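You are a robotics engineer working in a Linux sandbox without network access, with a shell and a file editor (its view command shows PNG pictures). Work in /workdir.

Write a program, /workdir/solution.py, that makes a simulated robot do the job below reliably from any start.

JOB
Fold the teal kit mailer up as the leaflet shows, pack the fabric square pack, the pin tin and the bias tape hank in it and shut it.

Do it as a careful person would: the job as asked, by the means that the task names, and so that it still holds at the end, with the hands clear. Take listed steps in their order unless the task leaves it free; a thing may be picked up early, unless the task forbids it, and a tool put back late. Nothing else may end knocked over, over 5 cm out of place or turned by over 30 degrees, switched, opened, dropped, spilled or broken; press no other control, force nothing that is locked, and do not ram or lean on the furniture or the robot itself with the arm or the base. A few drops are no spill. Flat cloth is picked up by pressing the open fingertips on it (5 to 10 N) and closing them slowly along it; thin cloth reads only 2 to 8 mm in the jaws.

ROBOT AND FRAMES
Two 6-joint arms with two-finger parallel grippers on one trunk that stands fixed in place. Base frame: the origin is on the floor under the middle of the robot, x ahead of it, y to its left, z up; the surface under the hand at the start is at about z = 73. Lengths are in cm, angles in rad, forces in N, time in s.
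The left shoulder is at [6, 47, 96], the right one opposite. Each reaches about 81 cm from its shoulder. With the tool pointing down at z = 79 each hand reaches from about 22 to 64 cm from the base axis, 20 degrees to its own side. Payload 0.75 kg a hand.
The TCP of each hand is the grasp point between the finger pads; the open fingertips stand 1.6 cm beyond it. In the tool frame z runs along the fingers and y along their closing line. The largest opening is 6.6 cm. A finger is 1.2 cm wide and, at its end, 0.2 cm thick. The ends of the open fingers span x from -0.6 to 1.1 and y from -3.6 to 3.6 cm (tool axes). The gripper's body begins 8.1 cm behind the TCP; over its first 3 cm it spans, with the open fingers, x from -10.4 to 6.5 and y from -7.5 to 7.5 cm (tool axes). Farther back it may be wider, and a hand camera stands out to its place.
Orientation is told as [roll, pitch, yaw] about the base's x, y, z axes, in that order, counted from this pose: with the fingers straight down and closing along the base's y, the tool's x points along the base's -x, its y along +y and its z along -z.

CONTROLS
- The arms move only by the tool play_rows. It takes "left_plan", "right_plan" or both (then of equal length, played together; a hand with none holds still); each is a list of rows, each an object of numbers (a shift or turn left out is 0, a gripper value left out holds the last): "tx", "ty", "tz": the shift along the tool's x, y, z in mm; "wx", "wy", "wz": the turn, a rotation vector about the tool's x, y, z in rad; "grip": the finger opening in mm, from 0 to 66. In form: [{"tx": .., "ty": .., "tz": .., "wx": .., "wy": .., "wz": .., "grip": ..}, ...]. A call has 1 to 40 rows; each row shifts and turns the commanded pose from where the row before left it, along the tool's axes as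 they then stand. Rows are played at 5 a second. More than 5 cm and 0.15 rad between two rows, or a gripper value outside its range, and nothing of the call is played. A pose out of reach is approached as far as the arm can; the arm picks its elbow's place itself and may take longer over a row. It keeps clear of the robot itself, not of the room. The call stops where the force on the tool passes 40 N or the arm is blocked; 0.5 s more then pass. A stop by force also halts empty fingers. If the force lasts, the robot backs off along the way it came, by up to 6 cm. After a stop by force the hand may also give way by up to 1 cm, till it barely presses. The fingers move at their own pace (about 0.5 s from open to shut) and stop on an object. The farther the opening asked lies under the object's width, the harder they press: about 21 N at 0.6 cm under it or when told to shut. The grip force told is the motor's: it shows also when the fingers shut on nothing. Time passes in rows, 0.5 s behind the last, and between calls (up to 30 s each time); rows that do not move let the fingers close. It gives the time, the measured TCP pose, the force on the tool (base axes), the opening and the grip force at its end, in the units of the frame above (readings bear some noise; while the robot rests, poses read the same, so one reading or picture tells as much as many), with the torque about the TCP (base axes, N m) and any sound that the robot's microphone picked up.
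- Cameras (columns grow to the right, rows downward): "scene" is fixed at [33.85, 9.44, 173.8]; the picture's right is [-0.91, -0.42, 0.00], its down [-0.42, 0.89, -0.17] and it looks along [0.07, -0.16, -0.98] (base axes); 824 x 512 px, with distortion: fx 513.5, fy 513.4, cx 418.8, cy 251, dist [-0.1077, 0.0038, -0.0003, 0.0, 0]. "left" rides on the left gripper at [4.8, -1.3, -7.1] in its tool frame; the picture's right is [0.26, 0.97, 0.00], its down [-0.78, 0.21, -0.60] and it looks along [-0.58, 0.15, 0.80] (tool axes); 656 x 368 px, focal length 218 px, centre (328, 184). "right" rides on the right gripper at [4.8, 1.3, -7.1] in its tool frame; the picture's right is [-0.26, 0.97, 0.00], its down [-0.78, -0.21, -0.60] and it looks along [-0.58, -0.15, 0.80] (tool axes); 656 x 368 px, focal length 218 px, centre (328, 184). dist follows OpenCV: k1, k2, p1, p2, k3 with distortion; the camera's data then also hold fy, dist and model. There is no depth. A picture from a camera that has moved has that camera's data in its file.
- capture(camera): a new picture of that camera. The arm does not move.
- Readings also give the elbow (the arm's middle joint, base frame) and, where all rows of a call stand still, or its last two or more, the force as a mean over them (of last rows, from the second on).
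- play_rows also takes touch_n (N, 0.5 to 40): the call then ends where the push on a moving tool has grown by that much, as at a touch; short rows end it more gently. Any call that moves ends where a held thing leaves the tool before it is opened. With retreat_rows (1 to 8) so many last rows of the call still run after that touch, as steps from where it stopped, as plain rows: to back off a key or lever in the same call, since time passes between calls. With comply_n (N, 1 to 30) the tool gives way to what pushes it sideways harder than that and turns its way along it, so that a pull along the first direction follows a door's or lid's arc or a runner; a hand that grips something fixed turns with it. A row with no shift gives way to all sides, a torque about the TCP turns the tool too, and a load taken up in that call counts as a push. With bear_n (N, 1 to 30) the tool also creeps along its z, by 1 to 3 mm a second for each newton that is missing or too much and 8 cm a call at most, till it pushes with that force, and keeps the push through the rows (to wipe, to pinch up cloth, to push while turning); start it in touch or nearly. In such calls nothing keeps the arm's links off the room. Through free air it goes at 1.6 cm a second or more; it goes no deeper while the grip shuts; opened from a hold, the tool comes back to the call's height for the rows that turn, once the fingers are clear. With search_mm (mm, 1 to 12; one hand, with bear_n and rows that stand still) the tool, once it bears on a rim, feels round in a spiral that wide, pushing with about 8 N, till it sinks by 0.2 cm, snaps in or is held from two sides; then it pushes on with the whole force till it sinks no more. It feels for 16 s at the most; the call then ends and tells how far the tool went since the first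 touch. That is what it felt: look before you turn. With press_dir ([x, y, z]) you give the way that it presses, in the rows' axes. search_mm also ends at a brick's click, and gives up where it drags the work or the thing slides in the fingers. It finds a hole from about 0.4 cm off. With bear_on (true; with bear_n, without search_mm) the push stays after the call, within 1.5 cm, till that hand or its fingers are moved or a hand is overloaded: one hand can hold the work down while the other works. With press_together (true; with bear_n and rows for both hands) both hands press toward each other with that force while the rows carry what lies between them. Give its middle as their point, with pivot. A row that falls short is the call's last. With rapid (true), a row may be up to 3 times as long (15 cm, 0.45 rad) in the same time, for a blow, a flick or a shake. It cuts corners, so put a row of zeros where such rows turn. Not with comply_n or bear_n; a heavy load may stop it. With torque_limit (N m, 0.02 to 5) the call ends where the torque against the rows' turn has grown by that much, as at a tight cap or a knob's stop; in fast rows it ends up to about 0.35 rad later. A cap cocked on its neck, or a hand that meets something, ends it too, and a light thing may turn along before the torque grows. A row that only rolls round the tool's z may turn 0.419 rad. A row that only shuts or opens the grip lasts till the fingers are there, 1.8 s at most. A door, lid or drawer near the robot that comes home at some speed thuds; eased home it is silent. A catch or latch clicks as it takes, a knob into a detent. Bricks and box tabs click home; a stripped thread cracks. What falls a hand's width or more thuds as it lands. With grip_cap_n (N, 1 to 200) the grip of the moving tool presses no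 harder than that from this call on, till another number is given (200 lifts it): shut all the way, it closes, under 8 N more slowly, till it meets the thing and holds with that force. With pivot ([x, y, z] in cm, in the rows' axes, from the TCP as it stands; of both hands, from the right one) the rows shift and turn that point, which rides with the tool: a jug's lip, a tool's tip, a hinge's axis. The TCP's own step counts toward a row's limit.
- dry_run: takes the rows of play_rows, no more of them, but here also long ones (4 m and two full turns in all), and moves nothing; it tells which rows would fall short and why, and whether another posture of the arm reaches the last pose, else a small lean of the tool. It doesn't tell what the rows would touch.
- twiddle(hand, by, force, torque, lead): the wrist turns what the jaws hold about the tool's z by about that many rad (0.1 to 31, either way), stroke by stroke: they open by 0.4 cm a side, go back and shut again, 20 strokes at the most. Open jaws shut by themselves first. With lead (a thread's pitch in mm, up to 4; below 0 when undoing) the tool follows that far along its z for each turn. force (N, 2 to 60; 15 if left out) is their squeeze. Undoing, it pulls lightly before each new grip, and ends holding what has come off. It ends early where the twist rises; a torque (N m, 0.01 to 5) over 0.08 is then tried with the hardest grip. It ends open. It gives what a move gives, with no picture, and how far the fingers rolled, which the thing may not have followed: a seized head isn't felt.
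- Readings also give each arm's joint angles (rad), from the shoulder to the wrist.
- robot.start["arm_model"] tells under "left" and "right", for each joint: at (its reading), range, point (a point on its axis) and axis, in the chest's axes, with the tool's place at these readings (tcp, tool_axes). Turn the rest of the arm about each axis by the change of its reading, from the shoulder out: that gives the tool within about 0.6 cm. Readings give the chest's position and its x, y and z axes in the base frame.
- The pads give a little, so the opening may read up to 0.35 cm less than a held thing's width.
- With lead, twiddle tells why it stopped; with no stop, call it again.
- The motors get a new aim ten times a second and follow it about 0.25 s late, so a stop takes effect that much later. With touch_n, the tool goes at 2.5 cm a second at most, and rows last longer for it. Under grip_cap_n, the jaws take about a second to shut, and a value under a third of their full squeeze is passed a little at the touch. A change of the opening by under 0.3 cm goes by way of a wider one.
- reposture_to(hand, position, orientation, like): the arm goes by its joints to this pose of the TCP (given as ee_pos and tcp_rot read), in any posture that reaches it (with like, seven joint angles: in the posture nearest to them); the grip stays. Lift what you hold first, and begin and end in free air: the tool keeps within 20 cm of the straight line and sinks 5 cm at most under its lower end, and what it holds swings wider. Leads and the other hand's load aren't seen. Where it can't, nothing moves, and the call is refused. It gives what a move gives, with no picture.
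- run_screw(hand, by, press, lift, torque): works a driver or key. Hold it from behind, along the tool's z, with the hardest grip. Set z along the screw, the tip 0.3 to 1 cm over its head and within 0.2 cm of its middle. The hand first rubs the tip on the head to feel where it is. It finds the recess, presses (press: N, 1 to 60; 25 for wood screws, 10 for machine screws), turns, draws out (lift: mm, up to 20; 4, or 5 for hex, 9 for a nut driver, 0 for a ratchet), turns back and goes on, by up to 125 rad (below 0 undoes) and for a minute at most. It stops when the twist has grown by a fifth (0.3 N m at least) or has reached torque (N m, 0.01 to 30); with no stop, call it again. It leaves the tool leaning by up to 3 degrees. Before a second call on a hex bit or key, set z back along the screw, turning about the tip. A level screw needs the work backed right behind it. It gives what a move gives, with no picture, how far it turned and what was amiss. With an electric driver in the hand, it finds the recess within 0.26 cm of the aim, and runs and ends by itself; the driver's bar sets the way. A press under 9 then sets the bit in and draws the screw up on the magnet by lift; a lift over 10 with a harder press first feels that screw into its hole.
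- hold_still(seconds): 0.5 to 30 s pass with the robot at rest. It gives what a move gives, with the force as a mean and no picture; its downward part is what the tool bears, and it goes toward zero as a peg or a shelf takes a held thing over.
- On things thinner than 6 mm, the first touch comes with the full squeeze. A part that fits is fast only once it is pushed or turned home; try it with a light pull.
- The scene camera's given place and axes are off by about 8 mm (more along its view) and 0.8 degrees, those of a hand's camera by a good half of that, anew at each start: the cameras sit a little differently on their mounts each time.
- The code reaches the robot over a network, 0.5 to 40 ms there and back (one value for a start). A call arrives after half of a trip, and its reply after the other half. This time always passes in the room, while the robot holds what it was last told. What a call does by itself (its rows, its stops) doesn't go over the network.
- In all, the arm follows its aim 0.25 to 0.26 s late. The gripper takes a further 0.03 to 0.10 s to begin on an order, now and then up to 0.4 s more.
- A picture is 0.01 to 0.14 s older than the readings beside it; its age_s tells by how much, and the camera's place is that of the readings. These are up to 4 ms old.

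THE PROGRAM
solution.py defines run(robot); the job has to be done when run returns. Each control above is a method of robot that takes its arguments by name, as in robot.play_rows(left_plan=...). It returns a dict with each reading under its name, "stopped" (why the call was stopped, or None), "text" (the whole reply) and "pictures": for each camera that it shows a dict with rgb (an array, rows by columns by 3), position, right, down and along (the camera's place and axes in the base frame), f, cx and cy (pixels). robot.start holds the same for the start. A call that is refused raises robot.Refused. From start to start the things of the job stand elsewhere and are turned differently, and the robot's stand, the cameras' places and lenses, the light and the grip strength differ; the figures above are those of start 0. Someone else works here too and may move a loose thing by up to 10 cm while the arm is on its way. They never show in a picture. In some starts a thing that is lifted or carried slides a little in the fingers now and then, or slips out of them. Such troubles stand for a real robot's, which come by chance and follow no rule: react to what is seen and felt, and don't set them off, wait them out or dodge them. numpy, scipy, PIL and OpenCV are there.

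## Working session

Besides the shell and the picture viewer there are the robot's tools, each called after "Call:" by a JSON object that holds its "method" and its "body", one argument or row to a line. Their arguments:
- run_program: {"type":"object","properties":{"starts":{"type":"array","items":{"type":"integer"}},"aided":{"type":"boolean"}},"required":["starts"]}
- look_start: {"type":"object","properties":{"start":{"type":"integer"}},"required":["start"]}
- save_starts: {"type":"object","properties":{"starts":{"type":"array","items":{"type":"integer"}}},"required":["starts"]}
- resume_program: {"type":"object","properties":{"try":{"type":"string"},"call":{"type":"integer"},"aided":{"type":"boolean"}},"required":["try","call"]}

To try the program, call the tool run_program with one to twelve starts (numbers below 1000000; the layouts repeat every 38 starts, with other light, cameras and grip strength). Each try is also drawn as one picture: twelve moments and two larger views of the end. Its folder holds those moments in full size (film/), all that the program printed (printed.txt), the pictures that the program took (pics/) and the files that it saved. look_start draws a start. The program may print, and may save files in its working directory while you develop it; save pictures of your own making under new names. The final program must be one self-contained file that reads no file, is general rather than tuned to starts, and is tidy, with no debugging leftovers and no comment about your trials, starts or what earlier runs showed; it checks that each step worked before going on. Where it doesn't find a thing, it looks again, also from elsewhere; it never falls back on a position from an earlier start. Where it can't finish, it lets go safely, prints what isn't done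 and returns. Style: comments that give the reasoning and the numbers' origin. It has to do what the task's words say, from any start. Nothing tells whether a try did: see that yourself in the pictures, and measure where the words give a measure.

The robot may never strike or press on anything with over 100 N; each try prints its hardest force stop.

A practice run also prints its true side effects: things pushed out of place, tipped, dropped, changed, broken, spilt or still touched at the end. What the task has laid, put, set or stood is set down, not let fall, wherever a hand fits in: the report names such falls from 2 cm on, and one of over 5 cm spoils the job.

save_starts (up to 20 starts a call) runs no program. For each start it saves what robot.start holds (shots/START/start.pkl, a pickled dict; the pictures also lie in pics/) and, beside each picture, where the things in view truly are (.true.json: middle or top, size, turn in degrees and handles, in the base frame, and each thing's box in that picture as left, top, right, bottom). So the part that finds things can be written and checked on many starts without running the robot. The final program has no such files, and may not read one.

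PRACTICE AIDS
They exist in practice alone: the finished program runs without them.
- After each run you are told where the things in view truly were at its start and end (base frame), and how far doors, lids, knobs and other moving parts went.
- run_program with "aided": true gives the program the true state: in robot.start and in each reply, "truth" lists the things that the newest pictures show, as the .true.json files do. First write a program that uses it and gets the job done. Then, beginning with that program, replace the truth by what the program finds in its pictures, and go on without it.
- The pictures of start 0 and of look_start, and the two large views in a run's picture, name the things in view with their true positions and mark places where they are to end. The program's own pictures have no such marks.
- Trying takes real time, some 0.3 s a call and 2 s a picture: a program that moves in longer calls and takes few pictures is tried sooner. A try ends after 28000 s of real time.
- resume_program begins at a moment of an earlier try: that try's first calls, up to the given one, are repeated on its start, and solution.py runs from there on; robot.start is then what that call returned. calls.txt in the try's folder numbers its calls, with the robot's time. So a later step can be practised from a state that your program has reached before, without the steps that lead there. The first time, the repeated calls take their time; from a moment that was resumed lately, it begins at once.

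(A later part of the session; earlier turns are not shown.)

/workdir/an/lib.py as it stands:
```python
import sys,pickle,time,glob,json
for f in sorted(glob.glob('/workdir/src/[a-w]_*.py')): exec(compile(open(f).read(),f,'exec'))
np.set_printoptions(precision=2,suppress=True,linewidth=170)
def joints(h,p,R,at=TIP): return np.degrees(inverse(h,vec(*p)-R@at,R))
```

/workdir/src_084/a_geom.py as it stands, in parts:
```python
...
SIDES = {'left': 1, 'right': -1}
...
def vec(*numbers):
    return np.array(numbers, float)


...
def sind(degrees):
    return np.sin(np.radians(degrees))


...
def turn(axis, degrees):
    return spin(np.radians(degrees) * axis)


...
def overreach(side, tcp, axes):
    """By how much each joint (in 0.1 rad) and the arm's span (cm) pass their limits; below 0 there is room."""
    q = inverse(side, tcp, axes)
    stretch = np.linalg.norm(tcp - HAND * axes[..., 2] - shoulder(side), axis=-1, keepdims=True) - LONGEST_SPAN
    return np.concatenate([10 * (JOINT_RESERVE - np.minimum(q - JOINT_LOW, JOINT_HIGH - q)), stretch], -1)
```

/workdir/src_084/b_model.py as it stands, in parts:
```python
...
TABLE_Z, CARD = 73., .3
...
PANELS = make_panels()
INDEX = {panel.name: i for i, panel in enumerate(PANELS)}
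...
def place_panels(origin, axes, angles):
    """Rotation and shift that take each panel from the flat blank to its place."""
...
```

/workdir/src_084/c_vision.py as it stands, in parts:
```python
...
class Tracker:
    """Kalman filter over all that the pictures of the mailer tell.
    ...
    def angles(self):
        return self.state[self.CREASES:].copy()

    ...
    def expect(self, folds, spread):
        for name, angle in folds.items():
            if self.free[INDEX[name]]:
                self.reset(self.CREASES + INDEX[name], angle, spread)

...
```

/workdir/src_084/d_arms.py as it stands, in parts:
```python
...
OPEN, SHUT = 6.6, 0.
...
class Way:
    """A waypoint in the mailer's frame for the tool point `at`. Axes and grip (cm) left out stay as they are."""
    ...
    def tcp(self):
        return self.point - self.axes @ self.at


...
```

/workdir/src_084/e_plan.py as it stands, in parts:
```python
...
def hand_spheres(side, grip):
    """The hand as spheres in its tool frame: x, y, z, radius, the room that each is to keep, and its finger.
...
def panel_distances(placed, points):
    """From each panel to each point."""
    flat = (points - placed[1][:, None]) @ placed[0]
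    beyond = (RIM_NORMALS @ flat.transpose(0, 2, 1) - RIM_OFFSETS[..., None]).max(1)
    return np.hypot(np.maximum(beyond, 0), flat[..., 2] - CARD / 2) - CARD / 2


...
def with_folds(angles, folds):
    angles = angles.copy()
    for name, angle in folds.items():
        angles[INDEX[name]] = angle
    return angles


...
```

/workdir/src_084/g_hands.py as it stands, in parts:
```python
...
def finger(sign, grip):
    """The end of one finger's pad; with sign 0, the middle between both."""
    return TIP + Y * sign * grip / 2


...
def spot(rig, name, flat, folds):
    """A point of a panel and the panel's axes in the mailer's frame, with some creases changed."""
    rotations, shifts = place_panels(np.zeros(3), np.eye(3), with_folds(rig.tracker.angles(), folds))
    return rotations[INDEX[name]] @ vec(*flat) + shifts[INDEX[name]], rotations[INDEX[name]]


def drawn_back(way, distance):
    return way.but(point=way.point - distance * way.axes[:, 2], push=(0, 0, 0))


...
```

```bash
cd /workdir/an; python mont.py 084_start128 384 386 388 390 393 395; cat ../src/e_plan.py
```

```text
# ---------------------------------------------------------------- keeping clear

def hand_spheres(side, grip):
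    """The hand as spheres in its tool frame: x, y, z, radius, the room that each is to keep, and its finger.
    The sizes are those of the gripper's outline in the pictures."""
    spheres = []
    for sign in (1, -1):
        for depth in (.5, 1.5, 2.6, 4, 5.6, 7.5):
            radius, half_width = .1 + .2 * min(depth, 6.5), .5 + .34 * min(depth, 6.5)
            spheres += [(TIP[0] + k * (half_width - radius), sign * (grip / 2 + radius), TIP[2] - depth,
                         radius, .3, sign) for k in (-1, 0, 1)]
    spheres += [(x, y, -8.9, 1.8, 1.2, 0) for x in (-1.2, 1.6) for y in (-6, -3, 0, 3, 6)]  # the fingers' rail
    spheres += [(4.7, -1.3 * SIDES[side], -8.2, 2, 1, 0),                                     # the camera
                (-8.5, 0, -11.8, 3.3, 1, 0), (-4.5, 0, -12.3, 1.9, 1, 0)]                    # the empty mount
    spheres += [(0, 0, z, 3.4, 1, 0) for z in (-13, -17, -21)]                               # the wrist
    return np.array(spheres)


def arm_spheres(side, tcp, axes, grip, load=0.):
    """The spheres of the hand, its load and the forearm, in the base frame."""
    elbow, wrist = forward(side, inverse(side, tcp, axes))[2][2:4]
    hand = np.vstack([hand_spheres(side, grip), (*TIP, load, load / 4, 0)])
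    hand[:, :3] = tcp + hand[:, :3] @ axes.T
    return np.vstack([hand, [(*(wrist + k * (elbow - wrist)), 3.5, 1, 0) for k in (.2, .4, .6)]])


class Block:
    """An upright box that the hands and the mailer keep clear of. A loose one takes no harm from a slight nudge."""

    def __init__(self, middle, half, yaw=0., loose=False):
        self.middle, self.half, self.axes, self.loose = vec(*middle), vec(*half), turn(Z, yaw), loose

    @classmethod
    def around(cls, points, margin, low, high, loose=False):
        """The smallest block over these points of the table, between two heights above it."""
        middle, size, yaw = cv2.minAreaRect(np.float32(points[:, :2]))
        return cls((*middle, TABLE_Z + (low + high) / 2), (*(vec(*size) / 2 + margin), (high - low) / 2), yaw, loose)

    def distance(self, points, sideways=False):
        """Below 0 it is the shortest way out of the block, or else the way out sideways."""
        beyond = np.abs((points - self.middle) @ self.axes) - self.half
        depth = np.where(sideways & (beyond[..., 2] < 0), beyond[..., :2].max(-1), beyond.max(-1))
        return np.linalg.norm(np.maximum(beyond, 0), axis=-1) + np.minimum(depth, 0)


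# The board that carries the arms, and 1.3 cm more: the robot guards it by its readings, which are off by about that.
PLATE = Block((0, 0, 81), (19.3, 60, 2.5))
RIM_NORMALS = np.array([np.resize(p.normals, (10, 3)) for p in PANELS])
RIM_OFFSETS = np.array([np.resize((p.corners * p.normals).sum(1), 10) for p in PANELS])


def clearance(blocks, points):
    return np.min([block.distance(points) for block in blocks], 0)


def panel_distances(placed, points):
    """From each panel to each point."""
    flat = (points - placed[1][:, None]) @ placed[0]
    beyond = (RIM_NORMALS @ flat.transpose(0, 2, 1) - RIM_OFFSETS[..., None]).max(1)
    return np.hypot(np.maximum(beyond, 0), flat[..., 2] - CARD / 2) - CARD / 2


class Planner:
    """Turns the hand at each waypoint, and shifts the loose ones, till it is clear of everything and in reach."""

    def __init__(self, arm, blocks, other):
        self.side, self.load, self.blocks, self.other = arm.side, arm.load, blocks, other
        self.frame, self.angles = arm.tracker.frame(), arm.tracker.angles()

    def misfit(self, way, placed, change):
        """By how much each sphere (cm) and each joint (0.1 rad) lacks room."""
        origin, basis = self.frame
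        axes = basis @ spin(change[:3]) @ way.axes
        tcp = origin + basis @ (way.point + 10 * change[3:]) - axes @ way.at
        spheres = arm_spheres(self.side, tcp, axes, way.grip, self.load)
        centres, (radius, room, finger) = spheres[:, :3], spheres[:, 3:].T
        distances = panel_distances(placed, centres)
        working = (finger != 0) & (finger * way.at[1] >= 0)
        distances[np.ix_([INDEX[name] for name in way.touching], working)] = np.inf
        apart = cdist(centres, self.other[:, :3]) - self.other[:, 3] - 1
        nearest = np.min([distances.min(0), apart.min(1), centres[:, 2] - TABLE_Z, clearance(self.blocks, centres)], 0)
        lack = (radius + room - nearest) * (way.loose or np.linalg.norm(centres - tcp - axes @ way.at, axis=1) > 1)
        return np.maximum(np.r_[lack, overreach(self.side, tcp, axes)], 0)

    def refine(self, ways):
        """Damped Gauss-Newton over all waypoints."""
        placed = [place_panels(*self.frame, with_folds(self.angles, way.folds)) for way in ways]
        count = len(ways)
        # Two penalties keep the change small and even: on itself and on its steps from one waypoint to the next.
        firmness = np.ravel([[30 / way.slack] * 3 + [1 if way.loose else 1e3] * 3 for way in ways])
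        steps = np.kron(np.diff(np.eye(count), axis=0), np.diag([3.] * 3 + [1.] * 3))
        prior = np.diag(firmness ** 2) + steps.T @ steps

        def misfits(changes):
            return np.array([self.misfit(*k) for k in zip(ways, placed, changes.reshape(-1, 6))])

        changes, damping = np.zeros(6 * count), 3.
        lack = misfits(changes)
        for _ in range(12):
            normal, gradient = prior.copy(), prior @ changes
            for i in np.flatnonzero(lack.any(1)):
                part = slice(6 * i, 6 * i + (6 if ways[i].loose else 3))
                slopes = np.array([self.misfit(ways[i], placed[i], changes[6 * i:6 * i + 6] + nudge) - lack[i]
                                   for nudge in .003 * np.eye(6)[:part.stop - part.start]]) / .003
                normal[part, part] += slopes @ slopes.T
                gradient[part] += slopes @ lack[i]
            for _ in range(4):
                tried = changes - np.linalg.solve(normal + damping * np.eye(len(normal)), gradient)
                tried_lack = misfits(tried)
                gain = (lack ** 2).sum() + changes @ prior @ changes - (tried_lack ** 2).sum() - tried @ prior @ tried
                damping *= .5 if gain > 0 else 5
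                if gain > 0:
                    changes, lack = tried, tried_lack
                    break
            if gain < .003:
                break
        return [way.but(point=way.point + 10 * change[3:], axes=spin(change[:3]) @ way.axes)
                for way, change in zip(ways, changes.reshape(-1, 6))]


SQUARE = 2  # the blank's yaw at which both hands best reach its flaps past the robot's plate


def with_folds(angles, folds):
    angles = angles.copy()
    for name, angle in folds.items():
        angles[INDEX[name]] = angle
    return angles


def outline(angles):
    """Points about 1.6 cm apart along the panels' edges, in the mailer's frame."""
    rotations, shifts = place_panels(np.zeros(3), np.eye(3), angles)
    owner, flat = (column[::4] for column in edge_samples()[:2])
    return np.einsum('nij,nj->ni', rotations[owner], flat) + shifts[owner]


def put(poses, points):
    """Points of the mailer's frame in the base frame, for each of its poses (x, y, yaw)."""
    x, y = rotated(points[:, 0], points[:, 1], np.radians(poses[:, 2:]))
    return np.stack([x + poses[:, :1], y + poses[:, 1:2], np.broadcast_to(TABLE_Z + points[:, 2], x.shape)], -1)


def crowding(poses, points, blocks):
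    """The cost of the mailer lacking 1.2 cm of room, twice the error of its sliding, at each pose."""
    points, cost = put(poses, points), 0
    for block in blocks:
        lack = np.maximum(1.2 - block.distance(points, block.loose).min(1), 0)  # a loose one would be shoved so far
        cost = cost + (np.maximum(.6 * lack, 2.5 * (lack - 1.7)) if block.loose else 3 * lack)
    return cost


def awkwardness(poses, needs, blocks):
    """By how much the hands lack reach or room for their waypoints at each pose of the mailer."""
    lacks, bases = [], Rotation.from_euler('z', poses[:, 2:], degrees=True).as_matrix()
    for side, way in needs:
        spheres = hand_spheres(side, way.grip)
        places = put(poses, np.vstack([way.tcp(), way.tcp() + spheres[:, :3] @ way.axes.T]))
        room = (spheres[:, 3] + spheres[:, 4] - clearance(blocks, places[:, 1:])).max(1)
        reach = overreach(side, places[:, 0], bases @ way.axes).max(1)
        # The planner turns the hand for a fingertip that merely touches a panel, which wins about 2 cm.
        lacks.append(np.maximum(np.maximum(room, reach) + (-2 if way.touching else .2), 0))
    worst = np.max(lacks, 0)
    return worst + worst ** 2 / 2 + np.mean(lacks, 0)


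def suitability(poses, choices, blocks):
    """The awkwardness of each choice of waypoints at each pose. Later choices are makeshifts and cost 1 more."""
    return np.array([awkwardness(poses, needs, blocks) + rank for rank, needs in enumerate(choices)])


def choose_pose(tracker, choices, carriers, bother, blocks, nearest):
    """The pose at which the hands can best do their waypoints, with a free way to it, and the carrier's number.
    Each choice pairs hands with waypoints. Each carrier has such pairs for its hold, and says whether it can turn
    the mailer; bother is the cost of taking each hold. The mailer's middle stays beyond x = nearest."""
    now, shape = tracker.pose(), outline(tracker.angles())
    poses = np.array(list(product(now[0] + np.arange(-21, 22, 1.5), now[1] + np.arange(-36, 37, 1.5),
                                  (now[2], *range(SQUARE - 64, 45, 8)))))
    poses = poses[np.all((poses[:, :2] > (nearest, -32)) & (poses[:, :2] < (44, 3)), 1) | np.all(poses == now, 1)]
    # Till the walls stand it is hard to turn, and only a blank that lies square suits all the steps up to there.
    askew = np.maximum(np.abs(poses[:, 2] - SQUARE) - 4, 0) * (.008 if tracker.angle('front') > 70 else .2)
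    costs = np.abs(poses - now) @ (.04, .04, .012) + askew + crowding(poses, shape, blocks)
    hopeful = (costs < costs.min() + 7) | np.all(poses == now, 1)
    poses, costs = poses[hopeful], costs[hopeful] + suitability(poses[hopeful], choices, blocks).min(0)
    tolls = np.array([cost + awkwardness(now[None], holds, blocks) + awkwardness(poses, holds, blocks)
                      + (0 if turns else 100) * (poses[:, 2] != now[2]) for (holds, turns), cost in zip(carriers, bother)])
    costs += tolls.min(0) * np.any(poses != now, 1)
    # For the best of them, add how much tighter the way is than its ends.
    hopeful = np.argsort(costs)[:400]
    paths, numbers = np.linspace(now, poses[hopeful], 9).reshape(-1, 3), tolls[:, hopeful].argmin(0)
    strains = np.choose(np.tile(numbers, 9), [awkwardness(paths, holds, blocks) for holds, _ in carriers])
    strains = (strains + crowding(paths, shape, blocks)).reshape(9, -1)
    best = np.argmin(costs[hopeful] + np.maximum(strains.max(0) - np.maximum(strains[[0, -1]].max(0), .5), 0))
    return poses[hopeful[best]], numbers[best]
```

View /workdir/tmp/a.png

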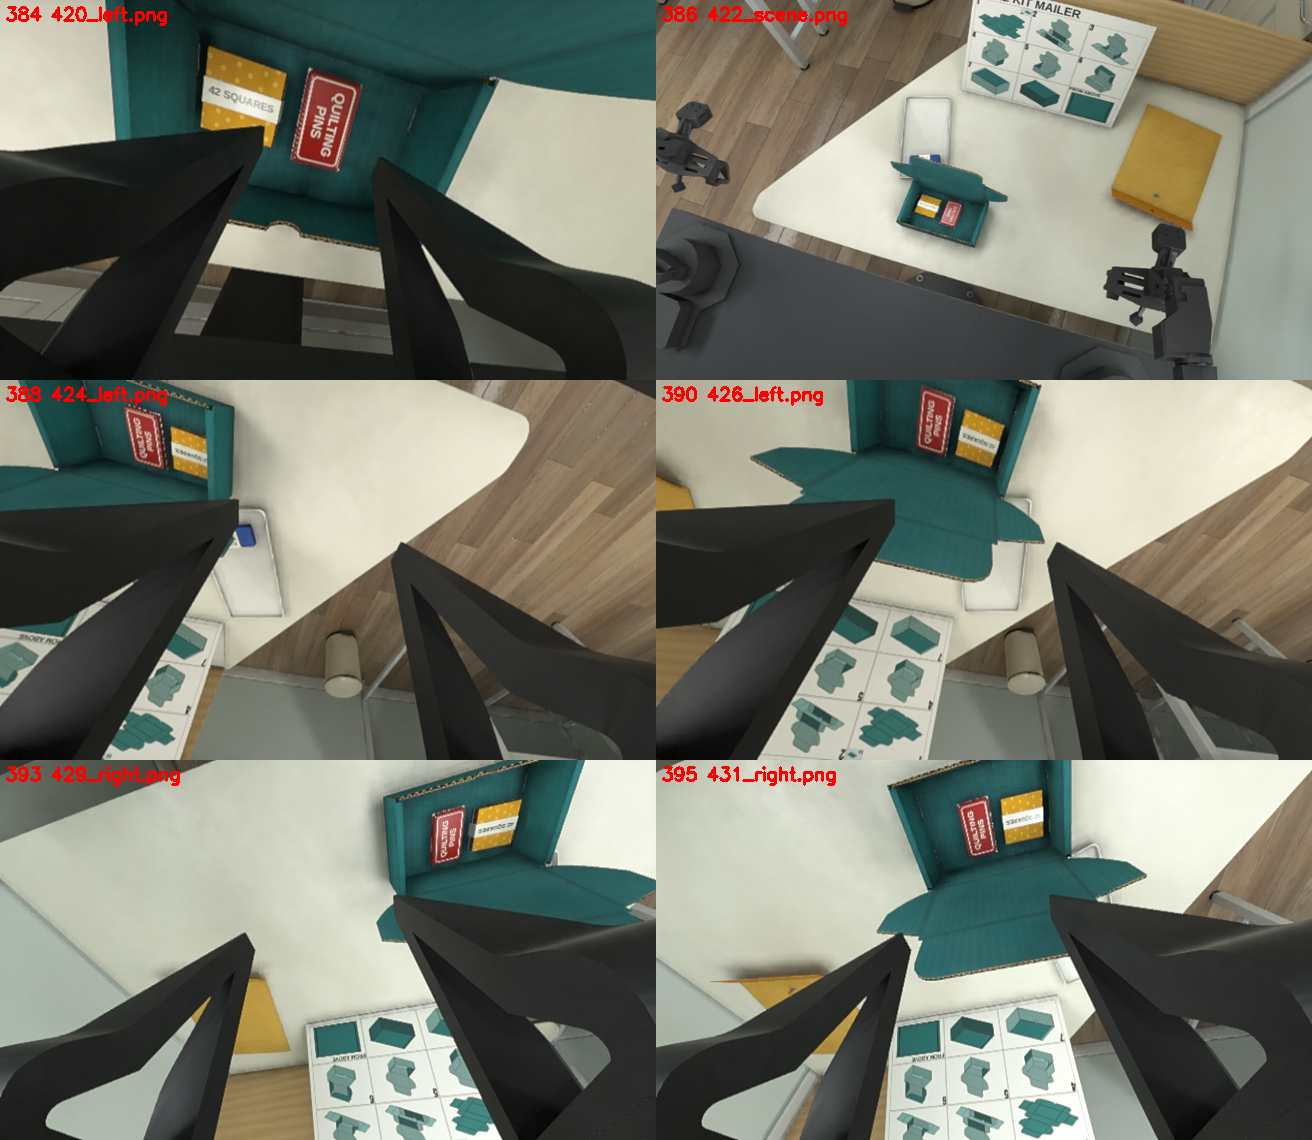

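```bash
cd /workdir/an; cat > slant.py <<'EOF'
from lib import *
class R: pass
rig=R(); rig.tracker=Tracker(); T=rig.tracker
T.expect({'front':89,'back':90,**{f'{s} {k}':a for s in SIDES for k,a in (('outer',90),('top',80),('inner',100),('front ear',90),('back ear',90))}},.1)
def ow(side,wing,lid,slant,grip=SHUT,back=0.,out=11.6,along=19):
    s, folds = SIDES[side], {'lid': lid, f'{side} wing': wing}
    lean = np.interp(wing, (50, 95), (0, 10))
    point, axes = spot(rig, f'{side} wing', (along, s * out, -max(grip - 1, 0) / 2), folds)
    local = turn(Y, lean) @ turn(Z, s * slant) @ np.array([[0, 0, -1.], [s, 0, 0], [0, -s, 0]])
    return drawn_back(Way(point, axes @ local, grip, finger(s, max(grip, CARD + 2 * sind(lean)))), back)
def sph(side,w):
    h=hand_spheres(side,w.grip); h[:,:3]=w.tcp()+h[:,:3]@w.axes.T; return h
for slant in (20,15,12,10,6):
    print('slant',slant)
    for wing,lid,grip,back in ((0,0,4,3),(0,0,4,0),(0,0,0,0),(25,0,0,0),(45,0,0,0),(70,0,0,0),(94,0,0,0),(94,25,0,0),(92,52,0,0),(85,30,2.2,0),(82,30,2.2,5)):
        o=f'  w{wing} l{lid} g{grip} b{back}: '
        S={}
        for side in SIDES:
            w=ow(side,wing,lid,slant,grip,back); h=S[side]=sph(side,w)
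            pl=place_panels(np.zeros(3),np.eye(3),with_folds(T.angles(),{'lid':lid,'left wing':wing,'right wing':wing}))
            d=panel_distances(pl,h[:,:3])-h[:,3]; d[INDEX[side+' wing']]=9
            i,j=np.unravel_index(d.argmin(),d.shape); o+=f'{d.min():.1f} {PANELS[i].name}/{j} '
            B=turn(Z,-5); r=overreach(side,vec(36,-4,73)+B@w.tcp(),B@w.axes); o+=f'r{r.argmax()}:{r.max():.1f} '
        o+=f"apart {(cdist(S['left'][:,:3],S['right'][:,:3])-S['left'][:,3:4]-S['right'][:,3]).min():.1f} cam {ow('left',wing,lid,slant,grip,back).axes[:,0]}"
        print(o)
EOF
python slant.py; cd ..; for r in runs/083_* runs/084_*; do echo -n "$r: "; grep -h "turn_wings_in" $r/log.txt | grep -o " L=[0-9]*" | tr -d '\n'; echo; done
```

```text
slant 20
  w0 l0 g4 b3: 4.2 lid/0 r1:-5.6 4.2 lid/18 r4:-5.5 apart 11.0 cam [-0.    0.94 -0.34]
  w0 l0 g4 b0: 2.7 tuck/47 r1:-5.1 2.7 tuck/47 r4:-4.8 apart 9.0 cam [-0.    0.94 -0.34]
  w0 l0 g0 b0: 2.7 tuck/47 r1:-5.0 2.7 tuck/47 r4:-4.9 apart 9.0 cam [-0.    0.94 -0.34]
  w25 l0 g0 b0: 2.7 tuck/47 r4:-4.8 2.7 tuck/47 r4:-3.2 apart 9.0 cam [-0.4   0.85 -0.34]
  w45 l0 g0 b0: 2.7 tuck/47 r4:-4.2 2.7 tuck/47 r4:-2.9 apart 9.2 cam [-0.66  0.66 -0.34]
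  w70 l0 g0 b0: 2.8 lid/0 r4:-4.4 2.8 lid/18 r4:-3.3 apart 6.6 cam [-0.89  0.3  -0.34]
  w94 l0 g0 b0: 2.8 lid/18 r4:-4.8 2.8 lid/0 r4:-3.8 apart 2.7 cam [-0.93 -0.12 -0.34]
  w94 l25 g0 b0: 2.8 lid/18 r4:-3.1 2.8 lid/0 r4:-3.9 apart 2.7 cam [-0.7  -0.12 -0.7 ]
  w92 l52 g0 b0: 0.7 left outer/14 r5:-1.6 0.7 right outer/32 r5:-0.5 apart 3.1 cam [-0.31 -0.09 -0.95]
  w85 l30 g2.2 b0: 2.9 lid/18 r4:-3.2 2.9 lid/0 r4:-4.2 apart 4.0 cam [-0.64  0.04 -0.76]
  w82 l30 g2.2 b5: 4.6 tuck/18 r4:-3.7 4.6 tuck/0 r4:-4.8 apart 6.0 cam [-0.64  0.09 -0.76]
slant 15
  w0 l0 g4 b3: 3.9 lid/3 r1:-5.2 3.9 lid/21 r4:-6.3 apart 7.8 cam [-0.    0.97 -0.26]
  w0 l0 g4 b0: 2.0 tuck/47 r1:-4.7 2.0 tuck/47 r4:-5.5 apart 6.3 cam [-0.    0.97 -0.26]
  w0 l0 g0 b0: 2.0 tuck/47 r1:-4.6 2.0 tuck/47 r4:-5.6 apart 6.3 cam [-0.    0.97 -0.26]
  w25 l0 g0 b0: 2.1 tuck/47 r1:-5.4 2.1 tuck/47 r4:-4.4 apart 6.6 cam [-0.41  0.88 -0.26]
  w45 l0 g0 b0: 2.2 tuck/47 r1:-5.6 2.2 tuck/47 r4:-4.2 apart 7.3 cam [-0.68  0.68 -0.26]
  w70 l0 g0 b0: 2.5 tuck/30 r1:-5.5 2.5 tuck/12 r4:-4.3 apart 6.0 cam [-0.91  0.31 -0.26]
  w94 l0 g0 b0: 2.3 tuck/30 r1:-5.4 2.3 tuck/12 r4:-4.2 apart 3.0 cam [-0.96 -0.11 -0.26]
  w94 l25 g0 b0: 2.3 tuck/30 r4:-2.7 2.3 tuck/12 r4:-3.2 apart 3.0 cam [-0.76 -0.11 -0.64]
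  w92 l52 g0 b0: 0.9 left top/5 r5:-2.2 0.9 right top/23 r5:-1.0 apart 3.3 cam [-0.39 -0.08 -0.92]
  w85 l30 g2.2 b0: 2.5 tuck/30 r4:-2.8 2.5 tuck/12 r4:-3.5 apart 3.9 cam [-0.71  0.05 -0.7 ]
  w82 l30 g2.2 b5: 3.9 tuck/27 r4:-3.4 3.9 tuck/9 r4:-4.3 apart 5.7 cam [-0.7  0.1 -0.7]
slant 12
  w0 l0 g4 b3: 3.6 lid/9 r1:-5.0 3.6 lid/27 r4:-6.8 apart 6.0 cam [-0.    0.98 -0.21]
  w0 l0 g4 b0: 1.7 tuck/47 r1:-4.5 1.7 tuck/47 r4:-6.0 apart 4.7 cam [-0.    0.98 -0.21]
  w0 l0 g0 b0: 1.6 tuck/47 r1:-4.4 1.6 tuck/47 r4:-6.0 apart 4.7 cam [-0.    0.98 -0.21]
  w25 l0 g0 b0: 1.8 tuck/47 r1:-5.1 1.8 tuck/47 r4:-5.1 apart 5.2 cam [-0.41  0.89 -0.21]
  w45 l0 g0 b0: 2.0 tuck/47 r1:-5.3 2.0 tuck/47 r4:-5.0 apart 6.2 cam [-0.69  0.69 -0.21]
  w70 l0 g0 b0: 2.2 tuck/30 r1:-5.3 2.2 tuck/12 r4:-4.9 apart 5.7 cam [-0.92  0.32 -0.21]
  w94 l0 g0 b0: 2.0 tuck/30 r1:-5.2 2.0 tuck/12 r4:-4.6 apart 3.1 cam [-0.97 -0.1  -0.2 ]
  w94 l25 g0 b0: 2.0 tuck/30 r4:-2.6 2.0 tuck/12 r4:-2.9 apart 3.1 cam [-0.8 -0.1 -0.6]
  w92 l52 g0 b0: 1.0 left top/2 r5:-2.6 1.0 right top/20 r5:-1.4 apart 3.4 cam [-0.44 -0.07 -0.9 ]
  w85 l30 g2.2 b0: 2.2 tuck/30 r4:-2.6 2.2 tuck/12 r4:-3.2 apart 3.8 cam [-0.74  0.06 -0.67]
  w82 l30 g2.2 b5: 3.4 tuck/27 r4:-3.3 3.4 tuck/9 r4:-4.1 apart 5.5 cam [-0.74  0.11 -0.66]
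slant 10
  w0 l0 g4 b3: 3.4 lid/9 r1:-4.8 3.4 lid/27 r4:-7.1 apart 4.7 cam [-0.    0.98 -0.17]
  w0 l0 g4 b0: 1.4 tuck/47 r1:-4.4 1.4 tuck/47 r4:-6.3 apart 3.7 cam [-0.    0.98 -0.17]
  w0 l0 g0 b0: 1.4 tuck/47 r1:-4.3 1.4 tuck/47 r4:-6.4 apart 3.7 cam [-0.    0.98 -0.17]
  w25 l0 g0 b0: 1.6 tuck/47 r1:-4.9 1.6 tuck/47 r4:-5.6 apart 4.3 cam [-0.42  0.89 -0.17]
  w45 l0 g0 b0: 1.9 tuck/47 r1:-5.1 1.9 tuck/47 r4:-5.5 apart 5.5 cam [-0.7   0.7  -0.17]
  w70 l0 g0 b0: 2.0 tuck/30 r1:-5.0 2.0 tuck/12 r4:-5.3 apart 5.4 cam [-0.93  0.32 -0.17]
  w94 l0 g0 b0: 1.8 tuck/36 r1:-5.1 1.8 tuck/40 r4:-4.8 apart 3.2 cam [-0.98 -0.1  -0.17]
  w94 l25 g0 b0: 1.8 tuck/36 r4:-2.5 1.8 tuck/40 r4:-2.7 apart 3.2 cam [-0.82 -0.1  -0.57]
  w92 l52 g0 b0: 1.0 left top/2 r5:-3.0 1.0 right top/20 r5:-1.7 apart 3.5 cam [-0.47 -0.06 -0.88]
  w85 l30 g2.2 b0: 2.0 tuck/30 r4:-2.6 2.0 tuck/12 r4:-3.0 apart 3.7 cam [-0.77  0.06 -0.64]
  w82 l30 g2.2 b5: 3.1 tuck/27 r4:-3.3 3.1 tuck/9 r4:-4.0 apart 5.4 cam [-0.76  0.12 -0.64]
slant 6
  w0 l0 g4 b3: 3.0 lid/9 r1:-4.4 3.0 lid/27 r1:-7.1 apart 2.3 cam [-0.    0.99 -0.1 ]
  w0 l0 g4 b0: 1.0 tuck/47 r1:-4.0 1.0 tuck/47 r1:-6.6 apart 1.7 cam [-0.    0.99 -0.1 ]
  w0 l0 g0 b0: 0.9 tuck/47 r1:-3.9 0.9 tuck/47 r1:-6.6 apart 1.7 cam [-0.    0.99 -0.1 ]
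  w25 l0 g0 b0: 1.3 tuck/47 r1:-4.4 1.3 tuck/47 r4:-6.6 apart 2.4 cam [-0.42  0.9  -0.1 ]
  w45 l0 g0 b0: 1.7 lid/12 r1:-4.5 1.7 lid/30 r4:-6.5 apart 4.1 cam [-0.7  0.7 -0.1]
  w70 l0 g0 b0: 1.5 tuck/33 r1:-4.6 1.5 tuck/15 r4:-6.2 apart 4.9 cam [-0.94  0.33 -0.1 ]
  w94 l0 g0 b0: 1.1 tuck/36 r1:-4.8 1.1 tuck/40 r4:-5.3 apart 3.3 cam [-0.99 -0.09 -0.1 ]
  w94 l25 g0 b0: 1.1 tuck/36 r4:-2.6 1.1 tuck/40 r4:-2.5 apart 3.3 cam [-0.85 -0.09 -0.51]
  w92 l52 g0 b0: 1.1 left top/2 r5:-3.7 1.1 right top/20 r5:-2.3 apart 3.6 cam [-0.53 -0.05 -0.85]
  w85 l30 g2.2 b0: 1.4 tuck/37 r4:-2.6 1.4 tuck/39 r4:-2.8 apart 3.6 cam [-0.81  0.07 -0.59]
  w82 l30 g2.2 b5: 2.5 tuck/30 r4:-3.5 2.5 tuck/12 r4:-3.9 apart 5.1 cam [-0.8   0.13 -0.58]
runs/083_start104:  L=8 L=16 L=25 L=34 L=43 L=25
runs/083_start39:  L=9 L=17 L=26 L=35 L=39 L=20
runs/083_start47:  L=8 L=16 L=26 L=35 L=44 L=23
runs/083_start49:  L=10 L=18 L=27 L=38 L=47 L=30
runs/083_start61: 
runs/083_start64:  L=9 L=17 L=27 L=36 L=45 L=26
runs/083_start70:  L=8 L=16 L=25 L=34 L=43 L=24
runs/083_start73:  L=8 L=16 L=24 L=32 L=41 L=21
runs/084_start117:  L=8 L=16 L=23 L=31 L=39 L=43 L=24
runs/084_start119:  L=1 L=9 L=16 L=24 L=32 L=40 L=43 L=24
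runs/084_start121:  L=10 L=21 L=29 L=38 L=45 L=29
runs/084_start124:  L=8 L=15 L=22 L=31 L=40 L=44 L=28
runs/084_start128: 
runs/084_start130:  L=1 L=10 L=19 L=30 L=40 L=44 L=31
runs/084_start133:  L=8 L=16 L=22 L=31 L=39 L=43 L=25
runs/084_start137:  L=0 L=11 L=20 L=30 L=39 L=44 L=29
runs/084_start138:  L=8 L=15 L=23 L=31 L=39 L=42 L=22
runs/084_start141:  L=11 L=19 L=30 L=39 L=45 L=24
runs/084_start143:  L=8 L=16 L=22 L=31 L=39 L=42 L=23
runs/084_start148:  L=9 L=18 L=28 L=38 L=43 L=23
```

```bash
cd /workdir; sed -n '/== shut the lid/,$p' runs/084_start141/log.txt | cut -c1-230 | tail -n 62; cat an/rp.py; cat src/d_arms.py
```

```text
453 turn_wings_in:1779 r 0.9,-8.2,12.7 e -0.1,-0.1,-0.1 F 6,10,-2 g0.34 
454 turn_wings_in:1779 l -0.1,8.0,11.9 e -0.1,-0.1,0.1 F 1,-3,5 g0.37 |36.3,-3.8,-1.0,0.2,2.0| L=19 
454 turn_wings_in:1779 r -0.1,-8.2,11.9 e -0.1,-0.1,0.1 F 2,3,4 g0.38 
455 turn_wings_in:1779 l -0.8,8.0,10.7 e -0.0,-0.1,-0.1 F 1,-3,2 g0.37 |36.5,-3.8,-1.0,0.3,2.0| FSP<37.4,1.5,74.4,176.0,2.0> PT<37.8,-3.3,74.4,172.0,2.0> BTH<37.0,-8.6,74.3,175.0,2.0> L=30 
455 turn_wings_in:1779 r -0.9,-8.2,10.8 e -0.0,-0.1,-0.1 F 0,3,6 g0.38 
456 turn_wings_in:1779 l -1.5,8.0,9.8 e -0.0,-0.1,0.1 F 1,-4,3 g0.37 L=39 
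456 turn_wings_in:1779 r -1.4,-8.1,9.7 e 0.0,-0.0,0.1 F 2,4,5 g0.39 
457 turn_wings_in:1779 l -1.7,8.1,8.7 e 0.2,-0.1,0.3 F 1,-3,6 g0.34 |36.1,-3.8,-1.0,0.0,0.0| FSP<37.0,1.5,74.1,176.0,0.0> PT<37.5,-3.3,74.1,172.0,0.0> BTH<36.6,-8.6,74.1,175.0,0.0> RW=92 L=45 
457 turn_wings_in:1779 r -1.7,-8.2,8.8 e 0.2,0.0,0.4 F 1,2,7 g0.38 
459 turn_wings_in:1781 l -0.5,9.1,11.2 e 0.1,-0.2,0.0 F -1,1,-5 g2.22 |34.6,-4.0,-13.0,0.0,0.0| FSP<36.6,1.2,74.1,166.0,0.0> PT<36.3,-3.9,74.1,164.0,0.0> BTH<34.8,-8.8,74.1,166.0,0.0> RW=83 LW=84 L=24 
459 turn_wings_in:1781 r -0.5,-9.1,11.3 e 0.1,0.2,0.2 F -1,1,-6 g2.27 
460 turn_wings_in:1782 l -4.1,10.3,14.5 e 0.1,0.0,-0.1 F 5,-10,-5 g2.22 
460 turn_wings_in:1782 r -4.0,-10.4,14.5 e 0.1,-0.2,0.0 F 4,7,-5 g2.26 
463 turn_wings_in:1783 LOOK s(0.32,0.01) l(0.97,0.00) r(0.94,0.00) ok 34.7,-3.3,-12.8 err 0.1,0.7,0.2 [L=25] [LW=84] [RW=81] 
-- try 2 call 463
464 park:971 r 2.3,-40.2,23.0 e 0.1,-0.0,-0.0 F 1,1,5 g6.59 
465 press_on:1093 l -2.0,11.1,8.6 e 0.0,-0.1,-0.0 F -6,3,5 g0.00 
466 press_on:1094 LOOK l(0.97,0.01) ok 34.7,-3.6,-12.2 err 0.1,0.4,0.8 
467 press_on:1095 l -2.1,8.6,7.8 e -0.1,-0.1,-0.0 F -8,5,4 g0.00 |34.6,-4.2,-13.0,0.0,0.0| 
468 press_on:1096 l -2.0,8.7,6.5 e 0.0,-0.1,-0.4 F 4,-4,16 g0.00 LT=93 LW=81 LI=87 
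469 bend_tuck:1797 r -0.6,-10.2,19.9 e -0.0,0.2,0.1 F -3,-4,4 g3.02 H 4,-3,18 LT=95 LI=85 
470 bend_tuck:1799 LOOK r(0.88,0.01) ok 34.7,-3.5,-10.9 err 0.2,0.6,2.1 LT:80/95 LI:100/85 [T=0] 
471 bend_tuck:1801 r 0.1,-8.4,20.1 e 0.2,0.0,0.1 F -3,-5,4 g3.02 H 4,-3,18 
472 bend_tuck:1806 r -1.7,-6.6,19.2 e -0.1,-0.2,-0.1 F 2,1,2 g0.19 H 3,-3,18 LW=83 L=28 
473 bend_tuck:1808 r -6.7,-6.5,14.6 e 0.2,-0.1,0.4 F 4,2,5 g0.19 H 2,-2,18 |34.4,-4.1,-13.0,0.0,0.0| LW=90 T=4 RW=88 L=54 
475 bend_tuck:1811 r -6.1,-6.3,13.5 e -0.3,0.1,-0.2 F 1,2,-4 g0.19 H 2,-1,19 |34.6,-4.1,-12.0,0.2,1.0| T=50 L=47 
476 bend_tuck:1812 r -4.9,-6.5,11.2 e -0.4,-0.1,-0.2 F 4,5,-3 g0.20 H 2,-3,19 T=90 
478 bend_tuck:1814 r -6.1,-17.4,13.4 e -0.1,-0.0,-0.0 F 3,3,4 g4.50 H 0,-2,18 L=42 T=51 
479 bend_tuck:1816 LOOK r(0.73,0.00) ok 35.2,-3.1,-12.0 err 0.6,1.0,-0.0 LT:80/95 LI:100/85 [L=44] [T=54] [LW=89] [RW=89] 
-- try 3 call 479
480 tuck_in:1826 r -7.1,-1.6,16.8 e 0.1,-0.2,-0.1 F -1,-10,-1 g5.35 H 0,-2,19 
481 tuck_in:1827 LOOK r(0.73,0.00) ok 34.7,-3.2,-11.2 err 0.1,0.9,0.8 T:58/51 LT:80/95 LI:100/85 
482 tuck_in:1834 r -6.2,-1.1,13.8 e -0.2,-0.0,-0.2 F -1,1,4 g5.35 H 1,-1,19 |34.6,-4.1,-12.0,0.0,0.0| T=62 
483 tuck_in:1834 r -6.0,-1.1,13.2 e -0.1,-0.1,-0.3 F -1,1,5 g5.35 H 1,-2,18 T=69 
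484 tuck_in:1834 r -5.6,-1.1,12.0 e -0.1,-0.1,-0.3 F -1,1,6 g5.38 H 0,-2,19 T=83 
485 tuck_in:1834 r -5.2,-1.0,11.0 e -0.5,0.0,-0.4 F -5,-12,3 g5.39 H 0,-2,18 T=94 L=44 
486 tuck_in:1834 r -4.3,-0.8,10.7 e -0.5,0.2,-0.1 F -6,-8,3 g5.39 H -0,-2,19 T=106 
487 tuck_in:1834 r -4.4,-0.9,9.1 e -0.1,0.1,-0.2 F -1,2,8 g5.43 H 1,-3,19 T=110 L=51 
488 tuck_in:1834 r -4.6,-0.9,8.6 e -0.0,0.1,-0.0 F -0,3,8 g5.45 H 1,-2,18 L=56 
489 tuck_in:1834 r -4.8,-0.9,8.0 e 0.1,0.1,0.1 F 0,2,10 g5.45 H 1,-3,18 T=108 L=61 
490 tuck_in:1834 r -5.1,-0.9,7.2 e 0.1,0.1,0.1 F -1,2,8 g5.44 H 2,-2,19 T=104 L=69 
491 tuck_in:1838 r 0.3,-1.1,8.6 e 0.1,-0.1,0.0 F -2,-10,7 g6.26 H 0,-2,19 L=71 
492 tuck_in:1838 r 0.3,-1.1,8.3 e 0.2,-0.1,-0.0 F -4,-10,6 g6.25 H 1,-1,18 T=102 L=73 
493 tuck_in:1838 r 0.2,-1.0,7.9 e 0.2,-0.0,0.0 F -4,-11,6 g6.24 H 0,-1,18 L=79 T=99 
494 tuck_in:1838 r 0.2,-1.0,7.9 e 0.3,-0.0,0.6 F -6,-13,15 g6.20 H 1,-1,18 
495 tuck_in:1838 r 0.3,-1.0,7.8 e 0.4,0.0,1.2 F -1,-7,28 g6.12 H 1,-1,18 
496 tuck_in:1838 r 0.3,-1.0,7.8 e 0.5,-0.0,1.2 F -5,-12,30 g6.14 H 0,-3,18 
498 tuck_in:1841 r -7.1,-11.8,15.9 e -0.1,0.2,-0.1 F 3,7,-1 g6.26 H -0,-1,20 
501 tuck_in:1842 LOOK s(0.54,0.01) r(0.81,0.01) l(0.93,0.00) ok 35.0,-3.4,-11.8 err 0.4,0.6,0.2 T:93/99 LT:80/95 LI:100/85 [L=81] [T=93] 
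-- try 4 call 501
502 tuck_in:1836 r 0.6,-1.2,10.7 e 0.1,-0.2,-0.1 F 1,1,2 g6.26 H -1,-0,19 
503 tuck_in:1838 r 0.3,-1.2,8.4 e 0.1,-0.2,-0.1 F 1,1,6 g6.22 H 0,-1,18 L=88 T=91 
504 tuck_in:1838 r 0.2,-1.2,7.9 e 0.1,-0.2,-0.4 F -4,-11,2 g6.24 H -0,-1,19 
505 tuck_in:1838 r -0.1,-1.1,7.5 e -0.1,-0.1,-0.4 F -4,-9,2 g6.24 H 0,-1,19 
506 tuck_in:1838 r -0.3,-1.1,6.9 e -0.2,-0.1,-0.3 F -6,-11,3 g6.21 H 1,-1,19 
507 tuck_in:1838 r -0.2,-1.1,6.7 e -0.1,-0.1,0.1 F 1,1,16 g6.20 H 1,-1,19 L=91 T=88 
508 tuck_in:1838 r -0.2,-1.1,6.7 e -0.0,-0.1,0.1 F -3,-5,19 g6.22 H 1,-2,18 
510 tuck_in:1841 r -7.0,-11.9,16.0 e 0.0,0.1,-0.0 F 2,8,-2 g6.23 H -1,-1,20 
513 tuck_in:1842 LOOK s(0.54,0.01) r(0.80,0.01) l(0.94,0.01) ok 35.0,-3.4,-11.7 err 0.4,0.6,0.3 L:87/91 LT:80/95 LI:100/84 [L=87] [T=89] 
514 let_go:1147 l -2.1,13.3,10.3 e 0.1,-0.0,0.0 F 8,-4,-8 g0.00 
515 park:971 l -16.2,44.0,23.0 e 0.0,-0.0,0.0 F 1,1,4 g6.59 
516 park:971 r 1.1,-40.2,23.1 e 0.0,-0.0,0.1 F 1,-2,3 g6.61 
"""Replays recorded fits with other settings."""
from lib import *
from mont import pics
from ov import mkview
def abbr(n): return ''.join(w[0] for w in n.split()).upper()
def load(run):
    fits,seen,P=pics(run); W=pickle.load(open(glob.glob(f'/workdir/runs/{run}')[0]+'/whites.pkl','rb')); return fits,P,W
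def replay(fit,P,W,outcomes=None,slip=None,prep=None,show=()):
    recs,state,cov,oc,sl,who=fit
    rig=Rig.__new__(Rig); rig.tracker=T=Tracker(); T.state=state.copy(); T.cov=cov.astype(float)+1e-7*np.eye(len(cov))
    T.free=np.diag(cov)[T.CREASES:]>.011
    T.free[[INDEX[n] for n in('tuck','lid','back','left wing','right wing','front')]]=True
    rig.wary=True; rig.arms={s:type('A',(),{'load':0})() for s in SIDES}
    rig.outcomes=oc if outcomes is None else outcomes(T,oc)
    views=[mkview(r,P,W) for r in recs]
    if prep: prep(T,views)
    ok=rig.fit(views,sl if slip is None else slip); tr={}
    for v in views: tr.update(v.truth)
    e=T.pose()-tr['box'][:3] if 'box' in tr else np.zeros(3)
    return f"{recs[-1][0]} {who} {'ok' if ok else 'MISPLACED'} err {e.round(1)} "+' '.join(f'{abbr(p.name)}:{T.angle(p.name):.0f}/{tr[p.name]:.0f}' for p in PANELS[1:] if p.name in tr and (p.name in show or abs(T.angle(p.name)-tr[p.name])>5))
# ---------------------------------------------------------------- moving

TIP = vec(.4, 0, 1.48)  # the middle between the fingertips' ends, as the hand cameras and touches show it
OPEN, SHUT = 6.6, 0.

# The soft joints, fitted to readings of free moves: how far each sags (rad) under a unit of the
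# arm's own weight, its friction's dead band (rad), and how far it gives (rad per N cm).
SAG = vec(0, 8.4, 5.7, 28.6, 15.9, 25.7) / 1000
DEAD_BAND, DEAD_BAND_PER_SAG = vec(4.5, 0, 8.1, 3, 3.2, 7) / 1000, vec(0, .66, .15, 0, 0, 0)
GIVE = vec(5.5, 4.6, 4.6, 18, 15, 40) / 1e5


class Setback(Exception):
    """A step has gone wrong. It may be tried again after a fresh look."""


@dataclass
class Way:
    """A waypoint in the mailer's frame for the tool point `at`. Axes and grip (cm) left out stay as they are."""
    point: tuple
    axes: np.ndarray = None
    grip: float = None
    at: tuple = tuple(TIP)
    push: tuple = (0, 0, 0)                    # the force (N) that the point is to exert there
    folds: dict = field(default_factory=dict)  # crease angles that will have changed by then
    touching: tuple = ()                       # panels that may lie against the working finger
    slack: float = 30.                         # by how many degrees the planner may readily turn the hand
    loose: bool = False                        # whether it may also shift the point

    def __post_init__(self):
        self.point, self.at, self.push = vec(*self.point), vec(*self.at), vec(*self.push)

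    def but(self, **changes):
        return replace(self, **changes)

    def tcp(self):
        return self.point - self.axes @ self.at


class Arm:
    """Turns true tool poses into rows, making up for reading errors, sag and friction."""

    def __init__(self, side, reading, tracker):
        self.side, self.tracker = side, tracker
        self.read = self.goal = read_joints(side, reading)  # where the joints are, and are meant to be
        self.lag, self.push, self.grip = np.zeros(6), np.zeros(3), OPEN
        self.aim = self.goal - self.sag(self.goal)          # what the controller is believed to be told
        self.hold = self.grasp = None                       # its kind of hold on the mailer, and that hold's waypoint
        self.load = 0.                                      # the radius of what it carries

    def pose(self, joints=None):
        """True TCP and tool axes at these readings (by default the ones meant)."""
        return forward(self.side, (self.goal if joints is None else joints) + self.tracker.offsets(self.side))[:2]

    def sag(self, joints):
        _, tool, points, axes = forward(self.side, joints)
        levers = (np.outer([1.81, 1.81, 0, 0, 0, 0], points[2] - points[1])
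                  + np.outer([1.28, 1.28, 1.28, 0, 0, 0], points[3] - points[2]) + tool @ vec(-1.5, 0, 10))
        return SAG * (axes * np.cross(levers, -Z)).sum(1) / 30

    def expand(self, ways, frame, step):
        """Even steps through the waypoints: TCP, axes, grip and push, in the base frame."""
        origin, basis = frame
        (tcp, axes), push, grip, steps, joints = self.pose(), self.push, self.grip, [], self.goal
        for way in ways:
            start, end = tcp + axes @ way.at, origin + basis @ way.point
            twist = np.zeros(3) if way.axes is None else rotvec_of(axes.T @ basis @ way.axes)
            grip = grip if way.grip is None else way.grip
            last = axes @ spin(twist)
            before, joints = joints, inverse(self.side, end - last @ way.at, last, joints)
            count = int(np.ceil(max(np.linalg.norm(end - start) / step - .05, np.linalg.norm(twist) / .115, .5,
                                    np.linalg.norm(basis @ way.push - push) / 4, np.abs(joints - before).max() / .2)))
            for share in np.arange(1, count + 1) / count:
                now = axes @ spin(share * twist)
                steps.append((start + share * (end - start) - now @ way.at, now, grip,
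                              push + share * (basis @ way.push - push)))
            tcp, axes, _, push = steps[-1]
        return steps

    def row(self, tcp, axes, grip, push):
        offsets = self.tracker.offsets(self.side)
        goal = inverse(self.side, tcp, axes, self.goal + offsets) - offsets
        sag = self.sag(goal)
        band = DEAD_BAND + DEAD_BAND_PER_SAG * np.abs(sag)
        # A joint trails by its dead band. At a reversal the command crosses that band six times as fast as
        # the joint is to move, so it neither dwells there nor jumps back and forth.
        _, _, points, joint_axes = forward(self.side, goal)
        levers = GIVE[:, None] * np.cross(joint_axes, tcp + axes @ TIP - points)
        lag = np.clip(self.lag - 6 * (goal - self.goal + levers @ (push - self.push)), -band, band)
        give = levers @ push
        aim = goal - sag - lag + give
        (old, old_axes), (new, new_axes) = forward(self.side, self.aim)[:2], forward(self.side, aim)[:2]
        shift, twist = old_axes.T @ (new - old) * 10, rotvec_of(old_axes.T @ new_axes)
        excess = max(np.linalg.norm(shift) / 49, np.linalg.norm(twist) / .148)
        if excess > 1:  # over the limits of a row: the next one makes up for the rest
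            shift, twist = shift / excess, twist / excess
            aim = inverse(self.side, old + old_axes @ shift / 10, old_axes @ spin(twist), aim)
        self.goal, self.aim, self.lag, self.push, self.grip = goal, aim, lag, push, grip
        return dict(zip(('tx', 'ty', 'tz', 'wx', 'wy', 'wz', 'grip'), map(float, (*shift, *twist, grip * 10))))

    def relax(self):
        """Mean to be just where the arm is, pushing nowhere, with every joint in the middle of its dead band."""
        self.goal, self.lag, self.push = self.read, np.zeros(6), np.zeros(3)

    def error(self):
        """Where the fingertips are, less where they are meant to be."""
        (tcp, axes), (goal, goal_axes) = self.pose(self.read), self.pose()
        return tcp - goal + (axes - goal_axes) @ TIP
```

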